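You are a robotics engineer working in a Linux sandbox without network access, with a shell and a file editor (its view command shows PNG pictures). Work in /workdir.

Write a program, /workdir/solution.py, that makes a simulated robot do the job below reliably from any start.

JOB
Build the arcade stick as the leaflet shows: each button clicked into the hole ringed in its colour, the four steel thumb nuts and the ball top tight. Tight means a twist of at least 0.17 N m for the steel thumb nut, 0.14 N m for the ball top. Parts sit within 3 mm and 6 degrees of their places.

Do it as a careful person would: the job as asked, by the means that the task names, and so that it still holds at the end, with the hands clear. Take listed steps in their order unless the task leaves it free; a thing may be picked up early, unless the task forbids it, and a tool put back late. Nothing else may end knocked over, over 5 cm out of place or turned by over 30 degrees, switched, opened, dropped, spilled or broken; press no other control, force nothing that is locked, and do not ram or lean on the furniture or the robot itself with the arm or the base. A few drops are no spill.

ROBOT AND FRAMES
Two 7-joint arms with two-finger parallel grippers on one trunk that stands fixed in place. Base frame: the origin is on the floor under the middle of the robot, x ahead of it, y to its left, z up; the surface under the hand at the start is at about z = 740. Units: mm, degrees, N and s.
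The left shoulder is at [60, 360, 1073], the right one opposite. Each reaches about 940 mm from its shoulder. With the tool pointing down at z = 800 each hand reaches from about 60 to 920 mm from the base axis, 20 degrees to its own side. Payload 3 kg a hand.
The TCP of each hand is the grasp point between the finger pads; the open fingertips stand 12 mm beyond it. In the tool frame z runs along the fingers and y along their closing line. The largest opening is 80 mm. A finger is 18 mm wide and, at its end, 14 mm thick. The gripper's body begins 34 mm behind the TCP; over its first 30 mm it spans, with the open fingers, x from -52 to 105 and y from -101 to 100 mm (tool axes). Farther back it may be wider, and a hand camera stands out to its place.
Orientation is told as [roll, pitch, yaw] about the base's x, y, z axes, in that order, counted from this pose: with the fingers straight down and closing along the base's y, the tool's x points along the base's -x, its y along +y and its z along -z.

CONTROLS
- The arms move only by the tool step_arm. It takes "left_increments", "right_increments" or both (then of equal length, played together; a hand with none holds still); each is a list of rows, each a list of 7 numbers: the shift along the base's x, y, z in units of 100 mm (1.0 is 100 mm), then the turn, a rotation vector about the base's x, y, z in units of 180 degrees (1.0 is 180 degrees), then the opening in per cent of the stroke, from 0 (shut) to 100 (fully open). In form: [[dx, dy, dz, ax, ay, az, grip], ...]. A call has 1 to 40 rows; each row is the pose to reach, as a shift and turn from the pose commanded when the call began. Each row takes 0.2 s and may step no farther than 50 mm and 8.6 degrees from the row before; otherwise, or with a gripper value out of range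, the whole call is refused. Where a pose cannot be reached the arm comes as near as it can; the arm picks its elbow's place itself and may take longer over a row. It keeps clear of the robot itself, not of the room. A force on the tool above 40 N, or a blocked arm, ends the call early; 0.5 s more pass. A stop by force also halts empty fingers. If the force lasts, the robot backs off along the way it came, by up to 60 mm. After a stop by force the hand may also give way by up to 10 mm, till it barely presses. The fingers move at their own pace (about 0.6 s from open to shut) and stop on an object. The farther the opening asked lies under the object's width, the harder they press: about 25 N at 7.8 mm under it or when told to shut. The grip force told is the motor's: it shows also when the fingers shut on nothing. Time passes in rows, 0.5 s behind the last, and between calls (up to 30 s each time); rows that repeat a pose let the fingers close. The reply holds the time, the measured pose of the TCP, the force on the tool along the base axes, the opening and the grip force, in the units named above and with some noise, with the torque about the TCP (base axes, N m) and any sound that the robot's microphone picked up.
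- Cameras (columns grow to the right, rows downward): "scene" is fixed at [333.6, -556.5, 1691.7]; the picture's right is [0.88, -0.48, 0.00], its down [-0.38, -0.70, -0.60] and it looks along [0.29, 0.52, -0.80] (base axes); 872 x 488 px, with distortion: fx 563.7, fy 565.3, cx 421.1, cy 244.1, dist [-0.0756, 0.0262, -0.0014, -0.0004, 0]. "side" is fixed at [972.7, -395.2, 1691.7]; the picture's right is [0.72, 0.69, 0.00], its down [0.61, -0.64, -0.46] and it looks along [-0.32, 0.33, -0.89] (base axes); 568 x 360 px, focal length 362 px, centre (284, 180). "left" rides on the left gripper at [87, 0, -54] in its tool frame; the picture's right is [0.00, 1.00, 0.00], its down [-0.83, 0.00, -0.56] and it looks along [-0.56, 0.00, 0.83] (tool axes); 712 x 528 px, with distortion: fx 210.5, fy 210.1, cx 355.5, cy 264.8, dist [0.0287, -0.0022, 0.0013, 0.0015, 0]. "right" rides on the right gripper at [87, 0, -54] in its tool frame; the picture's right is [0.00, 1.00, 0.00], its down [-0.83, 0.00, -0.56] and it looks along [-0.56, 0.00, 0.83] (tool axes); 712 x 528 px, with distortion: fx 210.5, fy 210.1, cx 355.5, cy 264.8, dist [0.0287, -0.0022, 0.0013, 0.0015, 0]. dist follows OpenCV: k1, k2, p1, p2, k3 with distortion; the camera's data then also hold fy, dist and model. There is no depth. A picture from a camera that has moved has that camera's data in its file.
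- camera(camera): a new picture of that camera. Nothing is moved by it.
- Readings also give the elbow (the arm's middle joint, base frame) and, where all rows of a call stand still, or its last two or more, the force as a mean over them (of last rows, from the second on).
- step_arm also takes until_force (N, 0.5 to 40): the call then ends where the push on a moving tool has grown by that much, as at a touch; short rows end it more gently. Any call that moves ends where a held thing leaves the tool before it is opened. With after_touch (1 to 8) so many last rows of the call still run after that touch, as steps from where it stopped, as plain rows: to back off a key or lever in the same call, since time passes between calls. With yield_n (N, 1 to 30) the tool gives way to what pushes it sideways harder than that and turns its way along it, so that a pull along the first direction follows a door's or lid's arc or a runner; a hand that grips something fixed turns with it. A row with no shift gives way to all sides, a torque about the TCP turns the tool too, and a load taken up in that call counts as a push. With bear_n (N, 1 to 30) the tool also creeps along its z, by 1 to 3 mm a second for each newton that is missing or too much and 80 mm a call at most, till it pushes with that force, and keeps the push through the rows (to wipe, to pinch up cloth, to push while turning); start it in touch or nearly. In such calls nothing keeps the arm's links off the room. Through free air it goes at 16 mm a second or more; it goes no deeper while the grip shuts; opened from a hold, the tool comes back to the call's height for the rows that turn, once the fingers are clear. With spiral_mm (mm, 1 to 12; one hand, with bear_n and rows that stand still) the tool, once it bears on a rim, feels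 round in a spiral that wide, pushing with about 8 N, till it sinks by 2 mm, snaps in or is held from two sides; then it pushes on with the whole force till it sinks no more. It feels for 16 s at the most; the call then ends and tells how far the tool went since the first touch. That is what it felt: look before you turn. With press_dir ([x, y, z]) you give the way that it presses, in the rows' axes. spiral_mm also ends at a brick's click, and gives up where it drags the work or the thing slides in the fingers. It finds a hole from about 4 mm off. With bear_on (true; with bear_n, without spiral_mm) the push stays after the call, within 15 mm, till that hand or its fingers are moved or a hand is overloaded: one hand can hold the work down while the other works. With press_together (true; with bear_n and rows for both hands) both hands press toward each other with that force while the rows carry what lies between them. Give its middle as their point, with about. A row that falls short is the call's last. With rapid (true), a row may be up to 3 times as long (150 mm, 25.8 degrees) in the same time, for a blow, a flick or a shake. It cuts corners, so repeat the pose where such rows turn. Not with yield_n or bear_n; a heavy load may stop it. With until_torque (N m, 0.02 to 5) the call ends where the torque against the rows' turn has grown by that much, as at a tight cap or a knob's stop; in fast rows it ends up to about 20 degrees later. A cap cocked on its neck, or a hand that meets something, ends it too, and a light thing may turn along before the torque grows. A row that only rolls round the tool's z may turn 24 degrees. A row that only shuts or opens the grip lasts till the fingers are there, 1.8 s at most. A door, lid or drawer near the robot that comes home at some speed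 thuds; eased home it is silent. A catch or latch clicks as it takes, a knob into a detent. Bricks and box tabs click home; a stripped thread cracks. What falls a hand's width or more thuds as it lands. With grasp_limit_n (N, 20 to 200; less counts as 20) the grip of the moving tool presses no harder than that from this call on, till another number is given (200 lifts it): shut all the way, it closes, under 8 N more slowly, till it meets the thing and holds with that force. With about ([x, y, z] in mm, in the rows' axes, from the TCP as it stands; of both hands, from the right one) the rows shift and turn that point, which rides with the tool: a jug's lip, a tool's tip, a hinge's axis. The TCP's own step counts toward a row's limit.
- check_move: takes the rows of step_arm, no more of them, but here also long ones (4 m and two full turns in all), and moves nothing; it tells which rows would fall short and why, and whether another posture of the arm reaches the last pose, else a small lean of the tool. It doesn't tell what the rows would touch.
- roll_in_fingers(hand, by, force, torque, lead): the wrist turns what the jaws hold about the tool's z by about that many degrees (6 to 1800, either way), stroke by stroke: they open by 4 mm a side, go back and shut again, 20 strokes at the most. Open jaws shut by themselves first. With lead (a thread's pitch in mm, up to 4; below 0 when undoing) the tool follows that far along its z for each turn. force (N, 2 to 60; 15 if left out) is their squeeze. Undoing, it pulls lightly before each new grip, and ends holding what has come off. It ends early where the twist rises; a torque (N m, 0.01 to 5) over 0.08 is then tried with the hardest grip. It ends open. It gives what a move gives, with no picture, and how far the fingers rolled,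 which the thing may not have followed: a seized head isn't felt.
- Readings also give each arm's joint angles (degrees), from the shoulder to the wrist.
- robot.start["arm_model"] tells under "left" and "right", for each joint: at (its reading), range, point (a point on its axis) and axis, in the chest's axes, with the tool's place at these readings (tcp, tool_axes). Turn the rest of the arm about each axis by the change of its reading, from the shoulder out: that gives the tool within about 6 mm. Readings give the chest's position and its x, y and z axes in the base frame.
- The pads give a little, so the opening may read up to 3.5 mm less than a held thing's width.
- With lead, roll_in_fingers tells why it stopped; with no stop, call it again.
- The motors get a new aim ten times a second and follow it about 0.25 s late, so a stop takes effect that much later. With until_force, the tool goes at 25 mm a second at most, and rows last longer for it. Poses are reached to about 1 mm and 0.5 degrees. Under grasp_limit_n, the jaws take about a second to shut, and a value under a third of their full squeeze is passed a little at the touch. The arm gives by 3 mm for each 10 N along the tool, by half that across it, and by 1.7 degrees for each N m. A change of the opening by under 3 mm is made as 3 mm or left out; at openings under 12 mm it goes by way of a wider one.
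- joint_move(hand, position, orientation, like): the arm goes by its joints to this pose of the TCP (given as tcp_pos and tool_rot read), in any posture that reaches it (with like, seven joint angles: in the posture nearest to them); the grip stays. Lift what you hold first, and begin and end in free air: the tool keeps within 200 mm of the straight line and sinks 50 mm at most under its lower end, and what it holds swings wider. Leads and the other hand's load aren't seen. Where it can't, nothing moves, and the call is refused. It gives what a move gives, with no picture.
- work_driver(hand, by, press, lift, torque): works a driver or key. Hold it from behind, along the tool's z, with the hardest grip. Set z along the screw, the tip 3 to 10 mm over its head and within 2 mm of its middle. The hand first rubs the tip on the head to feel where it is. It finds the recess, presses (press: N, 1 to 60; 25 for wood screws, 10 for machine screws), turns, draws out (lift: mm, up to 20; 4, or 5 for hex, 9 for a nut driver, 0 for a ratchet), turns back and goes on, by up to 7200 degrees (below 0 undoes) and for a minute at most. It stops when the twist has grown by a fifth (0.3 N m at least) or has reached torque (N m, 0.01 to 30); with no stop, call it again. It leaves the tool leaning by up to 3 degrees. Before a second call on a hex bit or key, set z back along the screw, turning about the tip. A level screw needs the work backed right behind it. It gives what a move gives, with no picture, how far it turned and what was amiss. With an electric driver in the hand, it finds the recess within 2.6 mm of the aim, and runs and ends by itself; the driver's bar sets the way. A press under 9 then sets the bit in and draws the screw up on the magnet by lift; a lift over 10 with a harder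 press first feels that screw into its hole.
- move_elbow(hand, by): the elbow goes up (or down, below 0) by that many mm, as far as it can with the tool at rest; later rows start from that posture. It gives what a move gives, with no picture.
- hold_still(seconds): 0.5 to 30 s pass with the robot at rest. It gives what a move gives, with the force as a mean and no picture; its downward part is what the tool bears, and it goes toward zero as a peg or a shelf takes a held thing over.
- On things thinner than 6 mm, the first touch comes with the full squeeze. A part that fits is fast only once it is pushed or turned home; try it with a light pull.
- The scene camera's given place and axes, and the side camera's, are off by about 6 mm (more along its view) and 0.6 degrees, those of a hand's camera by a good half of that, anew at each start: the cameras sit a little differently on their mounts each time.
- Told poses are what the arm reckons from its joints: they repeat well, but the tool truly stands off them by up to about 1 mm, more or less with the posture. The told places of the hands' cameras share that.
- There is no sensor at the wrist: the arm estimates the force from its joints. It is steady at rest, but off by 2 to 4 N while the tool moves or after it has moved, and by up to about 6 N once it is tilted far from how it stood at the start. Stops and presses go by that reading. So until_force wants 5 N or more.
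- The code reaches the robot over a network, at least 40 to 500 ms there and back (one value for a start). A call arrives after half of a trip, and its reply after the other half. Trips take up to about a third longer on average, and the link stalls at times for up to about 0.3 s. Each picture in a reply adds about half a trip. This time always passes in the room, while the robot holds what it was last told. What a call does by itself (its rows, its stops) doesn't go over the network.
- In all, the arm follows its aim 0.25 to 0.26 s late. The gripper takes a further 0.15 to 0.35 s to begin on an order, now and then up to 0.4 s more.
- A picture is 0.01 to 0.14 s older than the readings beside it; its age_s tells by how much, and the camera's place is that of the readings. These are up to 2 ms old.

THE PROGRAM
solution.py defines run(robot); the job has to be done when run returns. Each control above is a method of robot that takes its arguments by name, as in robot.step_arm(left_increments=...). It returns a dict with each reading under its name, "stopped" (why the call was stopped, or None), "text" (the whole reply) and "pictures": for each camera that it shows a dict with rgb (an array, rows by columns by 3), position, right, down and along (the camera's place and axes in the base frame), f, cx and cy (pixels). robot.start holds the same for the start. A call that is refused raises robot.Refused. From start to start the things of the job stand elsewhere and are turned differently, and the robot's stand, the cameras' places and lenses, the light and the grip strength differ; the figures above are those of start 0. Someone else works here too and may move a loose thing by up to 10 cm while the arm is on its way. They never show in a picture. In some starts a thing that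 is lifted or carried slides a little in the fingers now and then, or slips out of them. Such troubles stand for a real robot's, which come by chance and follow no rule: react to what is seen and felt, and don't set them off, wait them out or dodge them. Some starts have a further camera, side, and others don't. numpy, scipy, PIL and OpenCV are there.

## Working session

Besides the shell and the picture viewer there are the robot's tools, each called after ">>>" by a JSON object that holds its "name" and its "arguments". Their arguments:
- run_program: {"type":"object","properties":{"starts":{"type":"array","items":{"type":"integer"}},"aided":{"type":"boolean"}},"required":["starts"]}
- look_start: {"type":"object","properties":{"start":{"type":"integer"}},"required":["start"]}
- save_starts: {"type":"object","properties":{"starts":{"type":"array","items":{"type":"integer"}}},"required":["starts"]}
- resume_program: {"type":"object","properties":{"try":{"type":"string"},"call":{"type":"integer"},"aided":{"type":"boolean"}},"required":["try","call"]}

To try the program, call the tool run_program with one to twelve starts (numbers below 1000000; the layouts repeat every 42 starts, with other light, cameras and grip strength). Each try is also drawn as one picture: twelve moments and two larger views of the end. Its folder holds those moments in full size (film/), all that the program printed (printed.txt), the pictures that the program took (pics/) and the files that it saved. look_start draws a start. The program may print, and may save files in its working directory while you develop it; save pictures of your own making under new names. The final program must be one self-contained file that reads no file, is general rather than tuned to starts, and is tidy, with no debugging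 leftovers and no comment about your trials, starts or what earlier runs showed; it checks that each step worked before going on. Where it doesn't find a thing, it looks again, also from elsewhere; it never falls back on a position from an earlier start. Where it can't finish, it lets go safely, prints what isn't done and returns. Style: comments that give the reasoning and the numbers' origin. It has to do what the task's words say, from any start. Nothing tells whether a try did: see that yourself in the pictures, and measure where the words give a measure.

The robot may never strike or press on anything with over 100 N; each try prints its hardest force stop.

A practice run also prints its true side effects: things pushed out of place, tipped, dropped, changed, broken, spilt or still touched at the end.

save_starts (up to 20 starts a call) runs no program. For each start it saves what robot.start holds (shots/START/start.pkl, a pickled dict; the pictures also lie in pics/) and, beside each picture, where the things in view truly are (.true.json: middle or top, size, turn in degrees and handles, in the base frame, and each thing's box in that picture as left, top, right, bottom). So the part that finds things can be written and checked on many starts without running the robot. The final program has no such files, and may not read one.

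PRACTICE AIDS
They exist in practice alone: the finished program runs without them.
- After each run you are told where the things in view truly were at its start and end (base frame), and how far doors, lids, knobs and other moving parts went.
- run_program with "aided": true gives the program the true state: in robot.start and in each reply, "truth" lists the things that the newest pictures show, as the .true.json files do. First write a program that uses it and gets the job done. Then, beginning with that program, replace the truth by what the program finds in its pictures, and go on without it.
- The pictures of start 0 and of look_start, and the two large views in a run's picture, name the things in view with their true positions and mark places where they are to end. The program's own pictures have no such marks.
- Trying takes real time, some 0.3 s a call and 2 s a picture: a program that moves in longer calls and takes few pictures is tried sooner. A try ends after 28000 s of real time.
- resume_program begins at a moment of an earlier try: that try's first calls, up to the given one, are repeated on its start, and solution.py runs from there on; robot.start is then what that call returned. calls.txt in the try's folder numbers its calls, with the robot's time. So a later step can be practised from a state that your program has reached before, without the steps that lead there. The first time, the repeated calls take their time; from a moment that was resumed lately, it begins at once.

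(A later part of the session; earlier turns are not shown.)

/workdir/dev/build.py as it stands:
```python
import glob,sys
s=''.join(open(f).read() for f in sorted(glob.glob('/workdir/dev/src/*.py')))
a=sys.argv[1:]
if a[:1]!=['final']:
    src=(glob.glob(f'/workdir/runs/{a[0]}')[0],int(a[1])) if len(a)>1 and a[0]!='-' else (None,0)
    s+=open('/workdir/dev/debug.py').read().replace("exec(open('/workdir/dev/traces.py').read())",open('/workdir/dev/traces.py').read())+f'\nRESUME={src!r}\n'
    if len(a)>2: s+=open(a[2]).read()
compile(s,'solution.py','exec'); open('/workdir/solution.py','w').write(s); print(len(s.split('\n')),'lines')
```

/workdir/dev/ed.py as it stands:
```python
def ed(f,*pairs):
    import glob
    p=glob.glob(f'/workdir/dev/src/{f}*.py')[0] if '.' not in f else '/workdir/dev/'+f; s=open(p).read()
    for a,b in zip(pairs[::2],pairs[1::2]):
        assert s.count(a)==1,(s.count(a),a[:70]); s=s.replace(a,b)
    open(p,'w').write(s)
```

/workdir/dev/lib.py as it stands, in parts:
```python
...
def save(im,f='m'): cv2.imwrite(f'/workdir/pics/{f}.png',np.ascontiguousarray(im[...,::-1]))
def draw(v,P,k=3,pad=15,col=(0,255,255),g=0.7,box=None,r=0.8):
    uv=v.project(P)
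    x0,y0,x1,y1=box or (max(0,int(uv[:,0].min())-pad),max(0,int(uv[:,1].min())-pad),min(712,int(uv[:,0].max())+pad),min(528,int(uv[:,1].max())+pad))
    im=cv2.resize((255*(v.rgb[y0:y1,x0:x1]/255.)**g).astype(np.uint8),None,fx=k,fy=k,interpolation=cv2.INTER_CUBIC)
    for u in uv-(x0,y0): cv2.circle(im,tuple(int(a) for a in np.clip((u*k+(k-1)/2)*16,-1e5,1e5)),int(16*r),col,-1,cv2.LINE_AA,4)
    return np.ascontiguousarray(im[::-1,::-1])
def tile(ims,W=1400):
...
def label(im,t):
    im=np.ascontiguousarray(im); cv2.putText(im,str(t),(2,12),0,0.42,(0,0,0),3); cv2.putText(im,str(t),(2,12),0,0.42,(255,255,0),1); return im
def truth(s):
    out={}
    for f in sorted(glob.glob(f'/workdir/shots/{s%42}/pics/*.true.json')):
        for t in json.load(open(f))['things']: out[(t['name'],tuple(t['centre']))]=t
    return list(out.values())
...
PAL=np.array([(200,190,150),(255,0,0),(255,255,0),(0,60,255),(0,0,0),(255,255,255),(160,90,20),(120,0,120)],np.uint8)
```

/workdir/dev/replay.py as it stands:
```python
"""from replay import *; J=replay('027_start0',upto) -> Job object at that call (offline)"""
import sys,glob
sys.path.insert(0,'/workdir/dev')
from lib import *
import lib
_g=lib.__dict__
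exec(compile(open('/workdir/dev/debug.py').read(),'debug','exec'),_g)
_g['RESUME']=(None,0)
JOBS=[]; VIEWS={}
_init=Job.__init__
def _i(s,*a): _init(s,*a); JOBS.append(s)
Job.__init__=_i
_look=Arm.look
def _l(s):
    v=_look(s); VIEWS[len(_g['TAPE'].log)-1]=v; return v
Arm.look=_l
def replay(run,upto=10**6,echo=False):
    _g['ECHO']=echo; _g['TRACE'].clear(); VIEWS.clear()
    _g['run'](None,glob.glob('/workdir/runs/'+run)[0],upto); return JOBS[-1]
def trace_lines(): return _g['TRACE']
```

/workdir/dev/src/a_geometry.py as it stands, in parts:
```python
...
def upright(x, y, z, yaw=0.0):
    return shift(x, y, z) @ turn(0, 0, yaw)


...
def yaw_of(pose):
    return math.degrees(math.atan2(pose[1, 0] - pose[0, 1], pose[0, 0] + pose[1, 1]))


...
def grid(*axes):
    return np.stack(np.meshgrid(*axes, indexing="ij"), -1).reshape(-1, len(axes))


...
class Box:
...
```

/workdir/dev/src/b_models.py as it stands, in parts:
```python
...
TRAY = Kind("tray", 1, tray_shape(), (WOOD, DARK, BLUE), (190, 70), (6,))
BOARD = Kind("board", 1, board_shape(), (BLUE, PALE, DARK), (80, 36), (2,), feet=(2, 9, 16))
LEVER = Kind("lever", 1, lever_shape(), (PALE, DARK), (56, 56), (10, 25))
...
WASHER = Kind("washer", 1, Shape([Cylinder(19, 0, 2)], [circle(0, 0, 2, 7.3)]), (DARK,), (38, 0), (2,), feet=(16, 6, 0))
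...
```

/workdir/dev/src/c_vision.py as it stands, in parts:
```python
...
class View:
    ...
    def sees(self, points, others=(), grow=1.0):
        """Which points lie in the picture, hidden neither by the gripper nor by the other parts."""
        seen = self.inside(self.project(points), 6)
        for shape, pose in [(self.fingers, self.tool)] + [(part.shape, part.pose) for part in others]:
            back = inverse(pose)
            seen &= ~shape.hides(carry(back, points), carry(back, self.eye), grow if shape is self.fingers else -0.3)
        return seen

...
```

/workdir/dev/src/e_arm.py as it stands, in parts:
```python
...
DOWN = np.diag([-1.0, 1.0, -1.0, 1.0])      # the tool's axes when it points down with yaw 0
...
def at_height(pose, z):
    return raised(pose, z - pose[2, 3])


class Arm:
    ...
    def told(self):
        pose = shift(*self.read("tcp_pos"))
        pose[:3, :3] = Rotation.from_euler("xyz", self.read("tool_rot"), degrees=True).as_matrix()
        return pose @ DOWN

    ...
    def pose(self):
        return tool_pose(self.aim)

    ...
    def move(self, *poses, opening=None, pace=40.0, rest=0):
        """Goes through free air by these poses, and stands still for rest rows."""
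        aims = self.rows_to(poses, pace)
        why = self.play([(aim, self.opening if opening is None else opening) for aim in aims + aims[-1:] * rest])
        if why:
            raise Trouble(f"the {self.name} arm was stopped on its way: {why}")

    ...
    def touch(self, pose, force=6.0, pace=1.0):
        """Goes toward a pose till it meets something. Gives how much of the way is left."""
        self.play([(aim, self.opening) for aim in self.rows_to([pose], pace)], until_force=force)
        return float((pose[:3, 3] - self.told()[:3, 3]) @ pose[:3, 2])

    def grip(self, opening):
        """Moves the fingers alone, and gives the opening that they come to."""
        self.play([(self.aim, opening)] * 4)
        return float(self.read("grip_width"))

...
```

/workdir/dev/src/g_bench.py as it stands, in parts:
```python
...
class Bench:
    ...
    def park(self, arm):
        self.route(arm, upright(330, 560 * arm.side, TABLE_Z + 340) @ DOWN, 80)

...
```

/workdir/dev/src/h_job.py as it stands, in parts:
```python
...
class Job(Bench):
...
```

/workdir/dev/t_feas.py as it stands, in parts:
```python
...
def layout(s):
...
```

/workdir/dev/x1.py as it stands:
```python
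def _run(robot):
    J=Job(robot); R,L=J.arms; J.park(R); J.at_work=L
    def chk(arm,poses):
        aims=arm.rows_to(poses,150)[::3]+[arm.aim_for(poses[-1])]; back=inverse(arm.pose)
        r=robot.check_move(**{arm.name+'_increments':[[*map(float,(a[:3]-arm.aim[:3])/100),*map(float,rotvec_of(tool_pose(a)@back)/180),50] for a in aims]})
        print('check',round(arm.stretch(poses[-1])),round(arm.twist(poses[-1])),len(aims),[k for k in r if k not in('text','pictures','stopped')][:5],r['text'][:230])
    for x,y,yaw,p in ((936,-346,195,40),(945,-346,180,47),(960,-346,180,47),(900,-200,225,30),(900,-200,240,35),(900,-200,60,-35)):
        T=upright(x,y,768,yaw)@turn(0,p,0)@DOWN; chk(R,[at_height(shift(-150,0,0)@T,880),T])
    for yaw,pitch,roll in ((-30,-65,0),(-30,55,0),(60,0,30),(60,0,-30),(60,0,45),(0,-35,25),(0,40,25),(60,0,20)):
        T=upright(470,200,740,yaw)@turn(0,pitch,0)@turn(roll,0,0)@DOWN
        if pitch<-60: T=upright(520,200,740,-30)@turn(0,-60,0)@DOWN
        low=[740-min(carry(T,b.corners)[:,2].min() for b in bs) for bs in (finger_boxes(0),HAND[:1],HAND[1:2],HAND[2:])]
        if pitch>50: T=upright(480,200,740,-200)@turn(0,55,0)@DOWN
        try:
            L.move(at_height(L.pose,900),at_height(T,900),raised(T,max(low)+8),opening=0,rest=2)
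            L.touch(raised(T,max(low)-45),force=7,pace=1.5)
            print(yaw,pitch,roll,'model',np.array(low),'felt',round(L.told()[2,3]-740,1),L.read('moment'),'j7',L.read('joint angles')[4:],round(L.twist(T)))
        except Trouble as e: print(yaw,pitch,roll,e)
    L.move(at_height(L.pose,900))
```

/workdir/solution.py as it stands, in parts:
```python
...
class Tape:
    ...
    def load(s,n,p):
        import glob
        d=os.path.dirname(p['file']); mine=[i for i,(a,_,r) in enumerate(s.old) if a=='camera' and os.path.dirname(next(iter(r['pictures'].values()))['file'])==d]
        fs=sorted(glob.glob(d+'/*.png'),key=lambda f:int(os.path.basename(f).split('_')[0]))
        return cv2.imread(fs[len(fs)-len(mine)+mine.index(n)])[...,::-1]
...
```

View /workdir/start0/pics/000_scene.png

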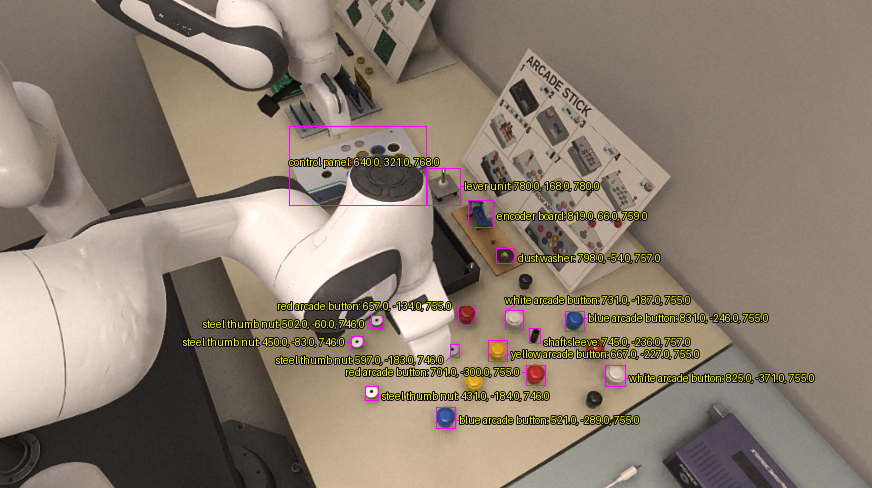

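View /workdir/runs/028_start5/film.png

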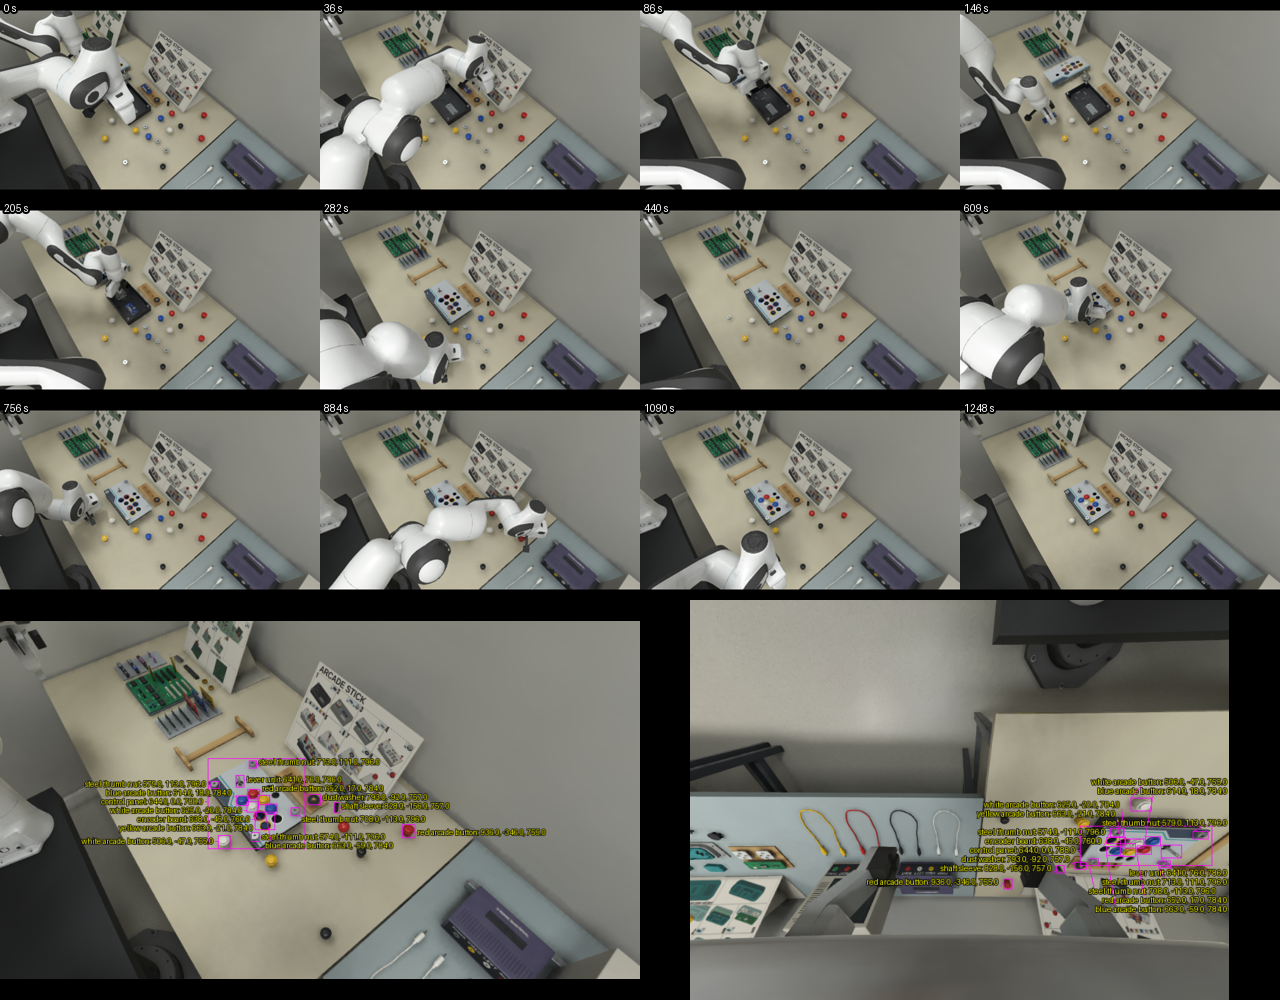

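```bash
cd /workdir/dev; python3 - <<'E'
import pickle
L=pickle.load(open('/tmp/layouts.pkl','rb'))
print(L[0]['case'][:3,3], L[0].keys())
E
sed -i 's/upright(470,200,740,yaw)/upright(440,110,740,yaw)/; s/upright(520,200,740,-30)/upright(500,120,740,-30)/; s/upright(480,200,740,-200)/upright(490,120,740,-200)/' x1.py; python3 build.py - 0 x1.py; cat runs 2>/dev/null; cat ../runs/029_start0/solution.py | tail -22
```

```text
[644.03778028  50.69826069 738.90094555] dict_keys(['case', 'leaf', 'small'])
1477 lines
    TAPE=Tape(robot,src or RESUME[0],upto or RESUME[1]); t0=time.time()
    try: _run(TAPE)
    except Done as e: say('DONE',e)
    except Exception: print(traceback.format_exc()[-200:]); say(traceback.format_exc())
    finally:
        if robot:
            pickle.dump(TAPE.log,open('log.pkl','wb')); open('trace.txt','w').write('\n'.join(TRACE)+'\n')
            print('calls',len(TAPE.log),'real',round(time.time()-t0),'cpu',round(time.process_time()))

RESUME=(None, 0)
def _run(robot):
    J=Job(robot); R,L=J.arms; J.park(R); J.at_work=L
    for yaw,pitch,roll in ((0,0,0),(0,-25,0),(0,-35,0),(0,-50,0),(90,55,0),(90,68,0),(90,0,30),(90,0,-30),(90,0,45),(60,-25,25),(60,30,30),(30,-30,10)):
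        T=upright(430,150,740,yaw)@turn(0,pitch,0)@turn(roll,0,0)@DOWN
        low=[740-min(carry(T,b.corners)[:,2].min() for b in bs) for bs in (finger_boxes(0),HAND[:1],HAND[1:2],HAND[2:])]
        try:
            L.move(at_height(L.pose,880),at_height(T,880),raised(T,max(low)+8),opening=0,rest=2)
            L.touch(raised(T,max(low)-45),force=7,pace=1.5)
            print(yaw,pitch,roll,'model',np.array(low),'felt',round(L.told()[2,3]-740,1),L.read('moment'),'j7',L.read('joint angles')[5:],round(L.twist(T)))
        except Trouble as e: print(yaw,pitch,roll,e)
    L.move(at_height(L.pose,900))
    print({k:[j['range'] for j in v['joints']] if 'joints' in v else v.keys() for k,v in robot.start['arm_model'].items() if k=='left'})
```

>>> {"name": "run_program", "arguments": {"starts": [0]}}

```text
start 0: the program ran to its end; ended at 76 s after 24 calls; force stops 0; side effects: none; picture: runs/030_start0/film.png
truly, at the start (base frame, mm): lever unit middle [780.0, 168.0, 780.0], turned -93.0 degrees; encoder board middle [819.0, 66.0, 759.0], turned 74.0 degrees; shaft sleeve middle [745.0, -236.0, 757.0], turned 2.0 degrees; dust washer middle [798.0, -54.0, 757.0], turned -91.0 degrees; control panel middle [640.0, 321.0, 768.0], turned -5.0 degrees; steel thumb nut middle [597.0, -183.0, 746.0], turned 176.0 degrees; steel thumb nut middle [502.0, -60.0, 746.0], turned 147.0 degrees; steel thumb nut middle [431.0, -184.0, 746.0], turned 165.0 degrees; steel thumb nut middle [450.0, -83.0, 746.0], turned -133.0 degrees; red arcade button middle [701.0, -300.0, 755.0], turned 42.0 degrees; yellow arcade button middle [667.0, -227.0, 755.0], turned -96.0 degrees; blue arcade button middle [831.0, -246.0, 755.0], turned 111.0 degrees; white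 arcade button middle [825.0, -371.0, 755.0], turned 86.0 degrees; blue arcade button middle [521.0, -289.0, 755.0], turned 172.0 degrees; white arcade button middle [731.0, -187.0, 755.0], turned 168.0 degrees; red arcade button middle [657.0, -134.0, 755.0], turned -95.0 degrees
truly, at the end (base frame, mm): lever unit middle [780.0, 168.0, 780.0], turned -93.0 degrees; encoder board middle [819.0, 66.0, 759.0], turned 74.0 degrees; shaft sleeve middle [745.0, -236.0, 757.0], turned 2.0 degrees; dust washer middle [798.0, -54.0, 757.0], turned -91.0 degrees; control panel middle [640.0, 321.0, 768.0], turned -5.0 degrees; steel thumb nut middle [597.0, -183.0, 746.0], turned 176.0 degrees; steel thumb nut middle [502.0, -60.0, 746.0], turned 147.0 degrees; steel thumb nut middle [431.0, -184.0, 746.0], turned 165.0 degrees; steel thumb nut middle [450.0, -83.0, 746.0], turned -133.0 degrees; red arcade button middle [701.0, -300.0, 755.0], turned 42.0 degrees; yellow arcade button middle [667.0, -227.0, 755.0], turned -96.0 degrees; blue arcade button middle [831.0, -246.0, 755.0], turned 111.0 degrees; white arcade button middle [825.0, -371.0, 755.0], turned 86.0 degrees; blue arcade button middle [521.0, -289.0, 755.0], turned 172.0 degrees; white arcade button middle [731.0, -187.0, 755.0], turned 168.0 degrees; red arcade button middle [657.0, -134.0, 755.0], turned -95.0 degrees
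check 707 149 11 ['right hand would fall short'] right hand would fall short: row 11 (row 11: joint 7 at its end (1 is at the shoulder); short by 22.0 mm and 0.0 degrees; another posture of the arm reaches the last pose)
check 711 134 11 ['right hand would fall short'] right hand would fall short: row 11 (row 11: the arm is stretched; short by 98.0 mm and 186.0 degrees; another posture of the arm reaches the last pose)
check 726 134 11 ['right hand would fall short'] right hand would fall short: row 11 (row 11: the arm is stretched; short by 6.0 mm and 0.0 degrees; no clear posture reaches the last pose from here)
check 709 169 12 ['right hand would fall short'] right hand would fall short: row 9, 10 (row 9: joint 7 at its end (1 is at the shoulder); short by 2.0 mm and 13.0 degrees; another posture of the arm reaches the last pose)
check 717 176 8 ['every row is in reach'] every row is in reach
check 717 4 6 ['every row is in reach'] every row is in reach
-30 -65 0 the left arm was stopped on its way: the arm fell short
-30 55 0 the left arm was stopped on its way: the arm fell short
60 0 30 model [ 17.54  20.69 -17.81 -46.6 ] felt 17.0 [-0.22 -0.19  0.  ] j7 [65.7 89.1 51.3] 138
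60 0 -30 model [ 17.54  20.69 -17.81 -46.6 ] felt 17.1 [ 0.08 -0.01 -0.07] j7 [136.8  51.   23.9] 138
60 0 45 model [ 18.6   47.38  -7.07 -14.14] felt 47.0 [-0.2  -0.11 -0.08] j7 [ 52.9 101.9  54.5] 138
0 -35 25 model [19.02 26.53 43.47 -0.66] felt 21.7 [ 0.09 -0.09 -0.06] j7 [69.6 31.6 24.5] 86
0 40 25 model [18.75 28.01 17.86  7.9 ] felt 18.2 [-0.21 -0.12 -0.14] j7 [42.3 91.4 -6.1] 69
60 0 20 model [ 16.17   2.   -24.34 -66.61] felt 15.9 [ 0.   -0.17  0.01] j7 [70.5 77.1 49.2] 138
calls 25 real 23 cpu 1
```

```bash
cd /workdir/dev; cat > x2.py <<'E'
def _run(robot):
    J=Job(robot); R,L=J.arms; J.park(R); J.at_work=L
    U=lambda x,y,z,yaw=0: upright(x,y,z,yaw)@DOWN
    L.move(U(780,168,890),U(780,168,802),opening=26,pace=20,rest=2); L.grip(0)
    L.move(U(780,168,900),U(440,150,900),U(440,150,812),pace=20); L.touch(U(440,150,798)); L.move(L.pose,opening=30,rest=3)
    def centre(yaw):
        L.move(at_height(L.pose,860),U(440,150,860,yaw),U(440,150,802,yaw),opening=50,pace=20,rest=2); L.grip(0); L.grip(30)
    centre(-90); centre(0)
    P=[(x,0) for x in (-62,-56,-50,-44,44,52,60,70,80,86,92,98,104,110)]+[(86,y) for y in (12,18,24,30)]+[(-46,y) for y in (12,18,24,30,38)]+[(50,y) for y in (12,18,24,30,38)]+[(x,70) for x in (0,15,20,25,30,35,-20,-25,-30)]+[(0,y) for y in (90,96,100,104,108,-100,-104)]+[(15,96),(20,96),(25,96)]
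    out=[]
    for n,(tx,ty) in enumerate(P):
        L.move(at_height(L.pose,850),U(440+tx,150-ty,850),U(440+tx,150-ty,793),opening=0,pace=20,rest=2)
        left=L.touch(U(440+tx,150-ty,754),force=5,pace=1.2)
        out.append(f'({tx},{ty}):{821-L.told()[2,3]:.1f}'+('' if L.reply['stopped'] else '+'))
        if n%4==3: centre(-90); centre(0)
    print(*out)
    L.move(at_height(L.pose,900))
E
python3 build.py - 0 x2.py
```

```text
1475 lines
```

>>> {"name": "run_program", "arguments": {"starts": [0]}}

```text
start 0: the program ran to its end; ended at 45 s after 14 calls; force stops 1, the hardest at 40 N; side effects: as lever is still touched; picture: runs/031_start0/film.png
truly, at the start (base frame, mm): lever unit middle [780.0, 168.0, 780.0], turned -93.0 degrees; encoder board middle [819.0, 66.0, 759.0], turned 74.0 degrees; shaft sleeve middle [745.0, -236.0, 757.0], turned 2.0 degrees; dust washer middle [798.0, -54.0, 757.0], turned -91.0 degrees; control panel middle [640.0, 321.0, 768.0], turned -5.0 degrees; steel thumb nut middle [597.0, -183.0, 746.0], turned 176.0 degrees; steel thumb nut middle [502.0, -60.0, 746.0], turned 147.0 degrees; steel thumb nut middle [431.0, -184.0, 746.0], turned 165.0 degrees; steel thumb nut middle [450.0, -83.0, 746.0], turned -133.0 degrees; red arcade button middle [701.0, -300.0, 755.0], turned 42.0 degrees; yellow arcade button middle [667.0, -227.0, 755.0], turned -96.0 degrees; blue arcade button middle [831.0, -246.0, 755.0], turned 111.0 degrees; white arcade button middle [825.0, -371.0, 755.0], turned 86.0 degrees; blue arcade button middle [521.0, -289.0, 755.0], turned 172.0 degrees; white arcade button middle [731.0, -187.0, 755.0], turned 168.0 degrees; red arcade button middle [657.0, -134.0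, 755.0], turned -95.0 degrees
truly, at the end (base frame, mm): lever unit middle [380.0, 149.0, 780.0], turned -95.0 degrees; encoder board middle [819.0, 66.0, 759.0], turned 74.0 degrees; shaft sleeve middle [745.0, -236.0, 757.0], turned 2.0 degrees; dust washer middle [798.0, -54.0, 757.0], turned -91.0 degrees; control panel middle [640.0, 321.0, 768.0], turned -5.0 degrees; steel thumb nut middle [597.0, -183.0, 746.0], turned 176.0 degrees; steel thumb nut middle [502.0, -60.0, 746.0], turned 147.0 degrees; steel thumb nut middle [431.0, -184.0, 746.0], turned 165.0 degrees; steel thumb nut middle [450.0, -83.0, 746.0], turned -133.0 degrees; red arcade button middle [701.0, -300.0, 755.0], turned 42.0 degrees; yellow arcade button middle [667.0, -227.0, 755.0], turned -96.0 degrees; blue arcade button middle [831.0, -246.0, 755.0], turned 111.0 degrees; white arcade button middle [825.0, -371.0, 755.0], turned 86.0 degrees; blue arcade button middle [521.0, -289.0, 755.0], turned 172.0 degrees; white arcade button middle [731.0, -187.0, 755.0], turned 168.0 degrees; red arcade button middle [657.0, -134.0, 755.0], turned -95.0 degrees
: the left arm was stopped on its way: stopped in row 12 (left hand): the force on the tool passed its limit at 40 N (the readings are from after the stop); the commanded pose is now the measured one

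calls 15 real 15 cpu 1
```

```bash
cd /workdir/dev; sed -i 's/        L.move(at_height(L.pose,850),U(440+tx,150-ty,850)/        L.move(at_height(L.pose,850),pace=20,rest=1); L.move(U(440+tx,150-ty,850)/' x2.py; sed -i 's/L.move(at_height(L.pose,860),U(440,150,860,yaw),U(440,150,802,yaw),opening=50/L.move(at_height(L.pose,860)); L.move(U(440,150,860,yaw),U(440,150,802,yaw),opening=50/' x2.py; python3 build.py - 0 x2.py
```

```text
1475 lines
```

>>> {"name": "run_program", "arguments": {"starts": [0]}}

```text
start 0: the program ran to its end; ended at 761 s after 245 calls; force stops 0; side effects: none; picture: runs/032_start0/film.png
truly, at the start (base frame, mm): lever unit middle [780.0, 168.0, 780.0], turned -93.0 degrees; encoder board middle [819.0, 66.0, 759.0], turned 74.0 degrees; shaft sleeve middle [745.0, -236.0, 757.0], turned 2.0 degrees; dust washer middle [798.0, -54.0, 757.0], turned -91.0 degrees; control panel middle [640.0, 321.0, 768.0], turned -5.0 degrees; steel thumb nut middle [597.0, -183.0, 746.0], turned 176.0 degrees; steel thumb nut middle [502.0, -60.0, 746.0], turned 147.0 degrees; steel thumb nut middle [431.0, -184.0, 746.0], turned 165.0 degrees; steel thumb nut middle [450.0, -83.0, 746.0], turned -133.0 degrees; red arcade button middle [701.0, -300.0, 755.0], turned 42.0 degrees; yellow arcade button middle [667.0, -227.0, 755.0], turned -96.0 degrees; blue arcade button middle [831.0, -246.0, 755.0], turned 111.0 degrees; white arcade button middle [825.0, -371.0, 755.0], turned 86.0 degrees; blue arcade button middle [521.0, -289.0, 755.0], turned 172.0 degrees; white arcade button middle [731.0, -187.0, 755.0], turned 168.0 degrees; red arcade button middle [657.0, -134.0, 755.0], turned -95.0 degrees
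truly, at the end (base frame, mm): lever unit middle [436.0, 159.0, 780.0], turned -96.0 degrees; encoder board middle [819.0, 66.0, 759.0], turned 74.0 degrees; shaft sleeve middle [745.0, -236.0, 757.0], turned 2.0 degrees; dust washer middle [798.0, -54.0, 757.0], turned -91.0 degrees; control panel middle [640.0, 321.0, 768.0], turned -5.0 degrees; steel thumb nut middle [597.0, -183.0, 746.0], turned 176.0 degrees; steel thumb nut middle [502.0, -60.0, 746.0], turned 147.0 degrees; steel thumb nut middle [431.0, -184.0, 746.0], turned 165.0 degrees; steel thumb nut middle [450.0, -83.0, 746.0], turned -133.0 degrees; red arcade button middle [701.0, -300.0, 755.0], turned 42.0 degrees; yellow arcade button middle [667.0, -227.0, 755.0], turned -96.0 degrees; blue arcade button middle [831.0, -246.0, 755.0], turned 111.0 degrees; white arcade button middle [825.0, -371.0, 755.0], turned 86.0 degrees; blue arcade button middle [521.0, -289.0, 755.0], turned 172.0 degrees; white arcade button middle [731.0, -187.0, 755.0], turned 168.0 degrees; red arcade button middle [657.0, -134.0, 755.0], turned -95.0 degrees
(-62,0):67.1+ (-56,0):53.5 (-50,0):45.3 (-44,0):44.9 (44,0):67.2+ (52,0):66.8+ (60,0):67.2+ (70,0):66.6+ (80,0):58.9 (86,0):54.3 (92,0):49.9 (98,0):51.6 (104,0):61.2 (110,0):67.1+ (86,12):52.5 (86,18):66.8+ (86,24):66.9+ (86,30):67.2+ (-46,12):45.2 (-46,18):44.8 (-46,24):67.1+ (-46,30):66.6+ (-46,38):66.9+ (50,12):66.9+ (50,18):67.3+ (50,24):67.4+ (50,30):67.1+ (50,38):67.2+ (0,70):33.9 (15,70):34.3 (20,70):67.3+ (25,70):67.0+ (30,70):66.6+ (35,70):67.3+ (-20,70):66.9+ (-25,70):67.2+ (-30,70):67.2+ (0,90):34.6 (0,96):37.6 (0,100):42.5 (0,104):67.0+ (0,108):67.0+ (0,-100):40.6 (0,-104):49.3 (15,96):66.9+ (20,96):66.8+ (25,96):67.4+
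calls 246 real 201 cpu 1
```

```bash
cd /workdir/dev
python3 - <<'E'
from ed import ed
ed('f','''# The gripper's body, the narrow block that carries the camera, and the wrist.
HAND = [Box(-30, 30, -102, 102, -100, -35), Box(-53, 106, -25, 25, -100, -35), Box(-80, 80, -80, 80, -300, -100)]''',
'''# The gripper's rounded body in four steps, the block on its back, the camera in two, and the wrist.
HAND = [Box(-15, 15, -93, 93, -100, -34), Box(-18, 18, -102, 102, -100, -38), Box(-24, 24, -104, 104, -100, -48),
        Box(-32, 32, -104, 104, -100, -64), Box(-53, 0, -21, 21, -100, -45), Box(74, 98, -16, 16, -100, -49),
        Box(0, 106, -16, 16, -130, -58), Box(-80, 80, -80, 80, -300, -100)]''',
'tuple(range(-35, 36, 5))','tuple(range(-35, 51, 5))')
E
timeout 560 python3 t_feas.py
```

```text
0 [645.  50.] board(819,66) 4/5 washer(798,-54) 3/5 4s
1 [595. 100.] board(741,94) NONE white (900,-200) 7/35 3s
2 [595. 100.] 1s
3 [595.  50.] board(757,30) 3/0 thumb (859,-255) 3/20 3s
4 [595. 100.] board(747,-74) 2/5 2s
5 [645.   0.] board(796,19) 4/15 red bu(936,-346) 10/45 sleeve(828,-156) 3/10 4s
6 [595.   0.] board(747,10) 2/0 thumb (775,-160) 4/20 4s
7 [ 595. -100.] thumb (551,-264) 3/10 thumb (878,-429) 4/15 4s
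8 [595.   0.] 1s
9 [595. 100.] board(755,96) 2/0 2s
10 [595.   0.] board(711,23) 2/0 thumb (659,-189) 3/5 black (866,-308) 4/25 5s
11 [595.   0.] board(745,0) 2/0 red bu(864,-309) 4/20 3s
12 [595. 100.] board(724,-104) 1/0 thumb (609,-61) 3/15 white (851,-285) 3/10 sleeve(897,-195) 6/30 7s
13 [595.  50.] 1s
14 [595.   0.] yellow(895,-316) 5/25 2s
15 [595.   0.] board(723,-12) 1/5 black (809,-247) 3/20 4s
16 [595. -50.] board(745,-32) 3/10 thumb (907,-353) NONE 3s
17 [595. 100.] thumb (674,-55) 5/20 4s
18 [645. 100.] board(801,-44) NONE red bu(822,-148) 2/10 white (884,-205) 4/20 washer(811,-1) 5/15 5s
19 [645.  50.] board(689,-194) 1/0 thumb (882,-380) 4/15 thumb (922,-239) NONE washer(795,-61) 3/5 6s
20 [ 645. -100.] board(786,-244) 2/5 lever(811,28) 3/10 red bu(903,-473) 5/25 4s
21 [595.   0.] board(762,36) 2/5 thumb (480,98) 2/10 ball t(860,-351) 3/15 6s
22 [595.   0.] board(750,-37) 2/0 thumb (881,-343) 4/20 3s
23 [595.  50.] 1s
24 [595.  50.] board(733,61) NONE 2s
25 [595.   0.] white (910,-321) 7/35 2s
26 [595.   0.] board(753,-11) 2/5 thumb (862,-294) 4/20 3s
27 [595.   0.] board(757,-194) 2/5 thumb (883,-325) 4/20 3s
28 [595. 100.] board(742,134) 5/25 thumb (877,-240) 4/20 sleeve(882,-191) 5/30 4s
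29 [645.  50.] board(796,-115) 2/0 thumb (691,-120) 4/15 washer(800,-66) 3/5 ball t(939,-289) NONE 7s
30 [595.   0.] board(762,-25) 3/0 2s
31 [595.   0.] board(752,-59) 2/0 thumb (869,-347) 4/10 black (813,-286) 2/10 4s
32 [595.   0.] board(742,34) 3/15 white (864,-334) 3/20 3s
33 [595.   0.] board(776,-177) 2/15 2s
34 [595. 100.] board(727,6) NONE 2s
35 [595. 100.] board(762,59) 2/0 yellow(845,-207) 3/15 4s
36 [645.   0.] board(797,6) 4/10 thumb (720,-175) 3/10 sleeve(867,-386) 3/10 5s
37 [595.  50.] thumb (872,-320) 3/10 2s
38 [595. 100.] board(747,119) 1/0 thumb (769,-80) 4/5 thumb (881,-275) 4/15 5s
39 [695. -50.] board(850,-30) NONE lever(840,78) 4/15 washer(845,-161) 4/10 3s
40 [595. -50.] board(745,-78) NONE 1s
41 [595.   0.] board(720,-136) NONE 1s/workdir/dev/src/g_bench.py:144: RuntimeWarning: overflow encountered in multiply
  margin = cv2.distanceTransform(self.bare.astype(np.uint8), cv2.DIST_L2, 3) * CELL
```

```bash
cd /workdir/dev; cat > t2.py <<'E'
from t_feas import *
for s in range(42):
    J=layout(s); b=next(p for p in J.loose if p.kind is BOARD); c=J.built[0].pose; tr=next((p for p in J.fixtures if p.kind is TRAY),None); w=next((p for p in J.loose if p.kind is WASHER),None); l=next(p for p in J.loose if p.kind is LEVER)
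    t=[t for t in truth(s) if t['name']=='encoder board'][0]
    print(s,'case',c[:2,3],'board rel',(b.pose[:2,3]-c[:2,3]).round(),'z',t['foot_top_z'],'yaw',t['yaw'],'tilt',t['tilt'],'tray',(tr.pose[:2,3]-c[:2,3]).round() if tr else None,round(yaw_of(tr.pose)) if tr else None,'washer',(w.pose[:2,3]-b.pose[:2,3]).round() if w else None,'lever',(l.pose[:2,3]-b.pose[:2,3]).round())
E
python3 t2.py
```

```text
0 case [645.  50.] board rel [174.  16.] z [744.0, 775.0] yaw 74.0 tilt 21 tray [150. -35.] 88 washer [ -21. -120.] lever [-39. 102.]
1 case [595. 100.] board rel [146.  -6.] z [746.0, 769.0] yaw -10.0 tilt 20 tray [158. -55.] 94 washer [  22. -117.] lever [ -3. 117.]
2 case [595. 100.] board rel [142.   0.] z [755.0, 767.0] yaw -94.0 tilt 0 tray [141. -48.] 86 washer [  -8. -110.] lever [ 27. 148.]
3 case [595.  50.] board rel [162. -20.] z [746.0, 773.0] yaw 179.0 tilt 23 tray [155. -36.] 91 washer [ -3. -82.] lever [ -2. 139.]
4 case [595. 100.] board rel [ 152. -174.] z [740.0, 772.0] yaw -159.0 tilt 22 tray [158. -80.] 83 washer [-2. 24.] lever [ -4. 280.]
5 case [645.   0.] board rel [151.  19.] z [755.0, 767.0] yaw -92.0 tilt 0 tray [154. -25.] 90 washer [  -3. -111.] lever [-48. 166.]
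6 case [595.   0.] board rel [152.  10.] z [755.0, 767.0] yaw -90.0 tilt 0 tray [144. -37.] 90 washer [   0. -111.] lever [ -7. 116.]
7 case [ 595. -100.] board rel [ 149. -165.] z [755.0, 769.0] yaw -88.0 tilt 2 tray [139. -62.] 89 washer [-10.  35.] lever [  7. 295.]
8 case [595.   0.] board rel [138.  18.] z [755.0, 767.0] yaw -88.0 tilt 0 tray None None washer [   4. -111.] lever [ 25. 121.]
9 case [595. 100.] board rel [160.  -4.] z [740.0, 778.0] yaw 52.0 tilt 20 tray [143. -62.] 91 washer [ -18. -124.] lever [-18. 112.]
10 case [595.   0.] board rel [116.  23.] z [744.0, 770.0] yaw 93.0 tilt 21 tray [146. -45.] 90 washer [  23. -132.] lever [ 24. 107.]
11 case [595.   0.] board rel [150.   0.] z [755.0, 767.0] yaw -90.0 tilt 0 tray [153. -43.] 90 washer [   0. -111.] lever [ 18. 154.]
12 case [595. 100.] board rel [ 129. -204.] z [740.0, 752.0] yaw -97.0 tilt 0 tray [143. -24.] 86 washer [ 10. 110.] lever [ 27. 351.]
13 case [595.  50.] board rel [ 144. -178.] z [755.0, 773.0] yaw -70.0 tilt 4 tray [141. -68.] 92 washer [ 2. 41.] lever [ 23. 365.]
14 case [595.   0.] board rel [145.   4.] z [755.0, 767.0] yaw -85.0 tilt 0 tray [152. -42.] 96 washer [  11. -110.] lever [  5. 131.]
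15 case [595.   0.] board rel [128. -12.] z [745.0, 769.0] yaw -85.0 tilt 21 tray [160. -65.] 91 washer [  34. -123.] lever [ 25. 129.]
16 case [595. -50.] board rel [150.  18.] z [742.0, 771.0] yaw -167.0 tilt 19 tray [163. -61.] 90 washer [  15. -148.] lever [  4. 119.]
17 case [595. 100.] board rel [145. -41.] z [755.0, 767.0] yaw -89.0 tilt 0 tray [146. -83.] 91 washer [   1. -111.] lever [ 17. 169.]
18 case [645. 100.] board rel [ 156. -144.] z [740.0, 761.0] yaw 145.0 tilt 7 tray [159. -35.] 89 washer [10. 43.] lever [ -7. 281.]
19 case [645.  50.] board rel [  44. -244.] z [740.0, 752.0] yaw -130.0 tilt 0 tray [141. -39.] 91 washer [106. 133.] lever [120. 346.]
20 case [ 645. -100.] board rel [ 141. -144.] z [740.0, 760.0] yaw 174.0 tilt 11 tray [157. -38.] 87 washer [12. 37.] lever [ 25. 272.]
21 case [595.   0.] board rel [167.  36.] z [755.0, 767.0] yaw -95.0 tilt 0 tray [159.  -8.] 85 washer [ -10. -111.] lever [-36. 127.]
22 case [595.   0.] board rel [155. -37.] z [755.0, 767.0] yaw -88.0 tilt 0 tray [158. -87.] 92 washer [   5. -111.] lever [-26. 175.]
23 case [595.  50.] board rel [145.  -3.] z [755.0, 767.0] yaw -92.0 tilt 0 tray [140. -53.] 89 washer [  -4. -111.] lever [ -5. 126.]
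24 case [595.  50.] board rel [138.  11.] z [746.0, 772.0] yaw 3.0 tilt 25 tray [141. -47.] 92 washer [   6. -123.] lever [ 18. 141.]
25 case [595.   0.] board rel [141.  -7.] z [755.0, 767.0] yaw -89.0 tilt 0 tray [142. -50.] 91 washer [   2. -111.] lever [ -3. 112.]
26 case [595.   0.] board rel [158. -11.] z [755.0, 767.0] yaw -86.0 tilt 0 tray [155. -58.] 95 washer [   8. -111.] lever [-13. 116.]
27 case [595.   0.] board rel [ 162. -194.] z [740.0, 752.0] yaw -68.0 tilt 0 tray [134. -56.] 93 washer [-23.  73.] lever [ -6. 301.]
28 case [595. 100.] board rel [147.  34.] z [755.0, 767.0] yaw -2.0 tilt 0 tray [149. -37.] 93 washer [  12. -132.] lever [15. 82.]
29 case [645.  50.] board rel [ 151. -165.] z [746.0, 768.0] yaw -159.0 tilt 6 tray [156. -51.] 89 washer [ 4. 49.] lever [  2. 276.]
30 case [595.   0.] board rel [167. -25.] z [742.0, 777.0] yaw 64.0 tilt 21 tray [150. -37.] 90 washer [-17. -86.] lever [ -3. 137.]
31 case [595.   0.] board rel [157. -59.] z [746.0, 773.0] yaw -177.0 tilt 26 tray [148. -93.] 98 washer [ -3. -99.] lever [-12. 175.]
32 case [595.   0.] board rel [147.  34.] z [744.0, 776.0] yaw 18.0 tilt 19 tray None None washer [ -12. -140.] lever [-2. 88.]
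33 case [595.   0.] board rel [ 181. -177.] z [740.0, 758.0] yaw -71.0 tilt 4 tray [150. -44.] 90 washer [-31.  66.] lever [-31. 331.]
34 case [595. 100.] board rel [132. -94.] z [746.0, 758.0] yaw -81.0 tilt 0 tray None None washer [ 30. -52.] lever [ 22. 212.]
35 case [595. 100.] board rel [167. -41.] z [755.0, 767.0] yaw -89.0 tilt 0 tray [163. -90.] 91 washer [   2. -111.] lever [-25. 180.]
36 case [645.   0.] board rel [152.   6.] z [755.0, 767.0] yaw 50.0 tilt 0 tray [156. -39.] 86 washer [   6. -112.] lever [  7. 131.]
37 case [595.  50.] board rel [146.   1.] z [755.0, 767.0] yaw 157.0 tilt 0 tray [135. -15.] 90 washer [-12. -86.] lever [ 17. 127.]
38 case [595. 100.] board rel [152.  19.] z [755.0, 767.0] yaw -84.0 tilt 0 tray [148. -26.] 93 washer [  12. -111.] lever [-15. 125.]
39 case [695. -50.] board rel [155.  20.] z [755.0, 767.0] yaw 151.0 tilt 0 tray [149. -41.] 89 washer [  -5. -131.] lever [-10. 108.]
40 case [595. -50.] board rel [150. -28.] z [746.0, 768.0] yaw 7.0 tilt 17 tray [144. -35.] 91 washer [ -4. -72.] lever [ 12. 142.]
41 case [595.   0.] board rel [ 125. -136.] z [746.0, 758.0] yaw -91.0 tilt 0 tray [154. -56.] 91 washer [30. 14.] lever [ 34. 288.]
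```

```bash
cd /workdir/dev; cat > t3.py <<'E'
from replay import *
J=replay('028_start0',61)
print(*[l[:600] for l in trace_lines()],sep='\n')
P=np.array([[819,66,759.]])+grid([-45,45],[-45,45],[0])
ims=[]
for c,v in VIEWS.items():
    if v.sees(P).all() and np.linalg.norm(v.eye-P.mean(0))<330:
        ims.append(label(draw(v,P,k=3,pad=12),f'{c} {np.linalg.norm(v.eye-P.mean(0)):.0f}'))
        w=copy.copy(v); w.rgb=PAL[v.colours]; ims.append(draw(w,P,k=3,pad=12,g=1))
save(tile(ims))
E
python3 t3.py
```

```text
60 96s take_stock panel 640,321 0.86; ball t 829,-310 0.99; red bu 701,-299 0.85; thumb  502,-59 0.73; thumb  597,-182 0.72; blue b 521,-289 0.70; thumb  430,-184 0.70; blue b 830,-245 0.68; yellow 597,-257 0.68; sleeve 744,-236 0.68; yellow 667,-227 0.64; white  730,-187 0.63; lever 780,166 0.63; red bu 656,-134 0.62; thumb  449,-83 0.62; black  799,-127 0.55; white  825,-371 0.55; washer 798,-54 0.52; black  763,-388 0.48 MISSING ['board']
60 96s survey case (644.9,49.9,740.4) y-89.9 t0.2 mounts [ 90.04   2.65 -57.42][-0.12 -0.05  0.48] [ 81.27  -1.98 -47.17][ 0.15 -0.25  0.01]
61 113s DONE end
```

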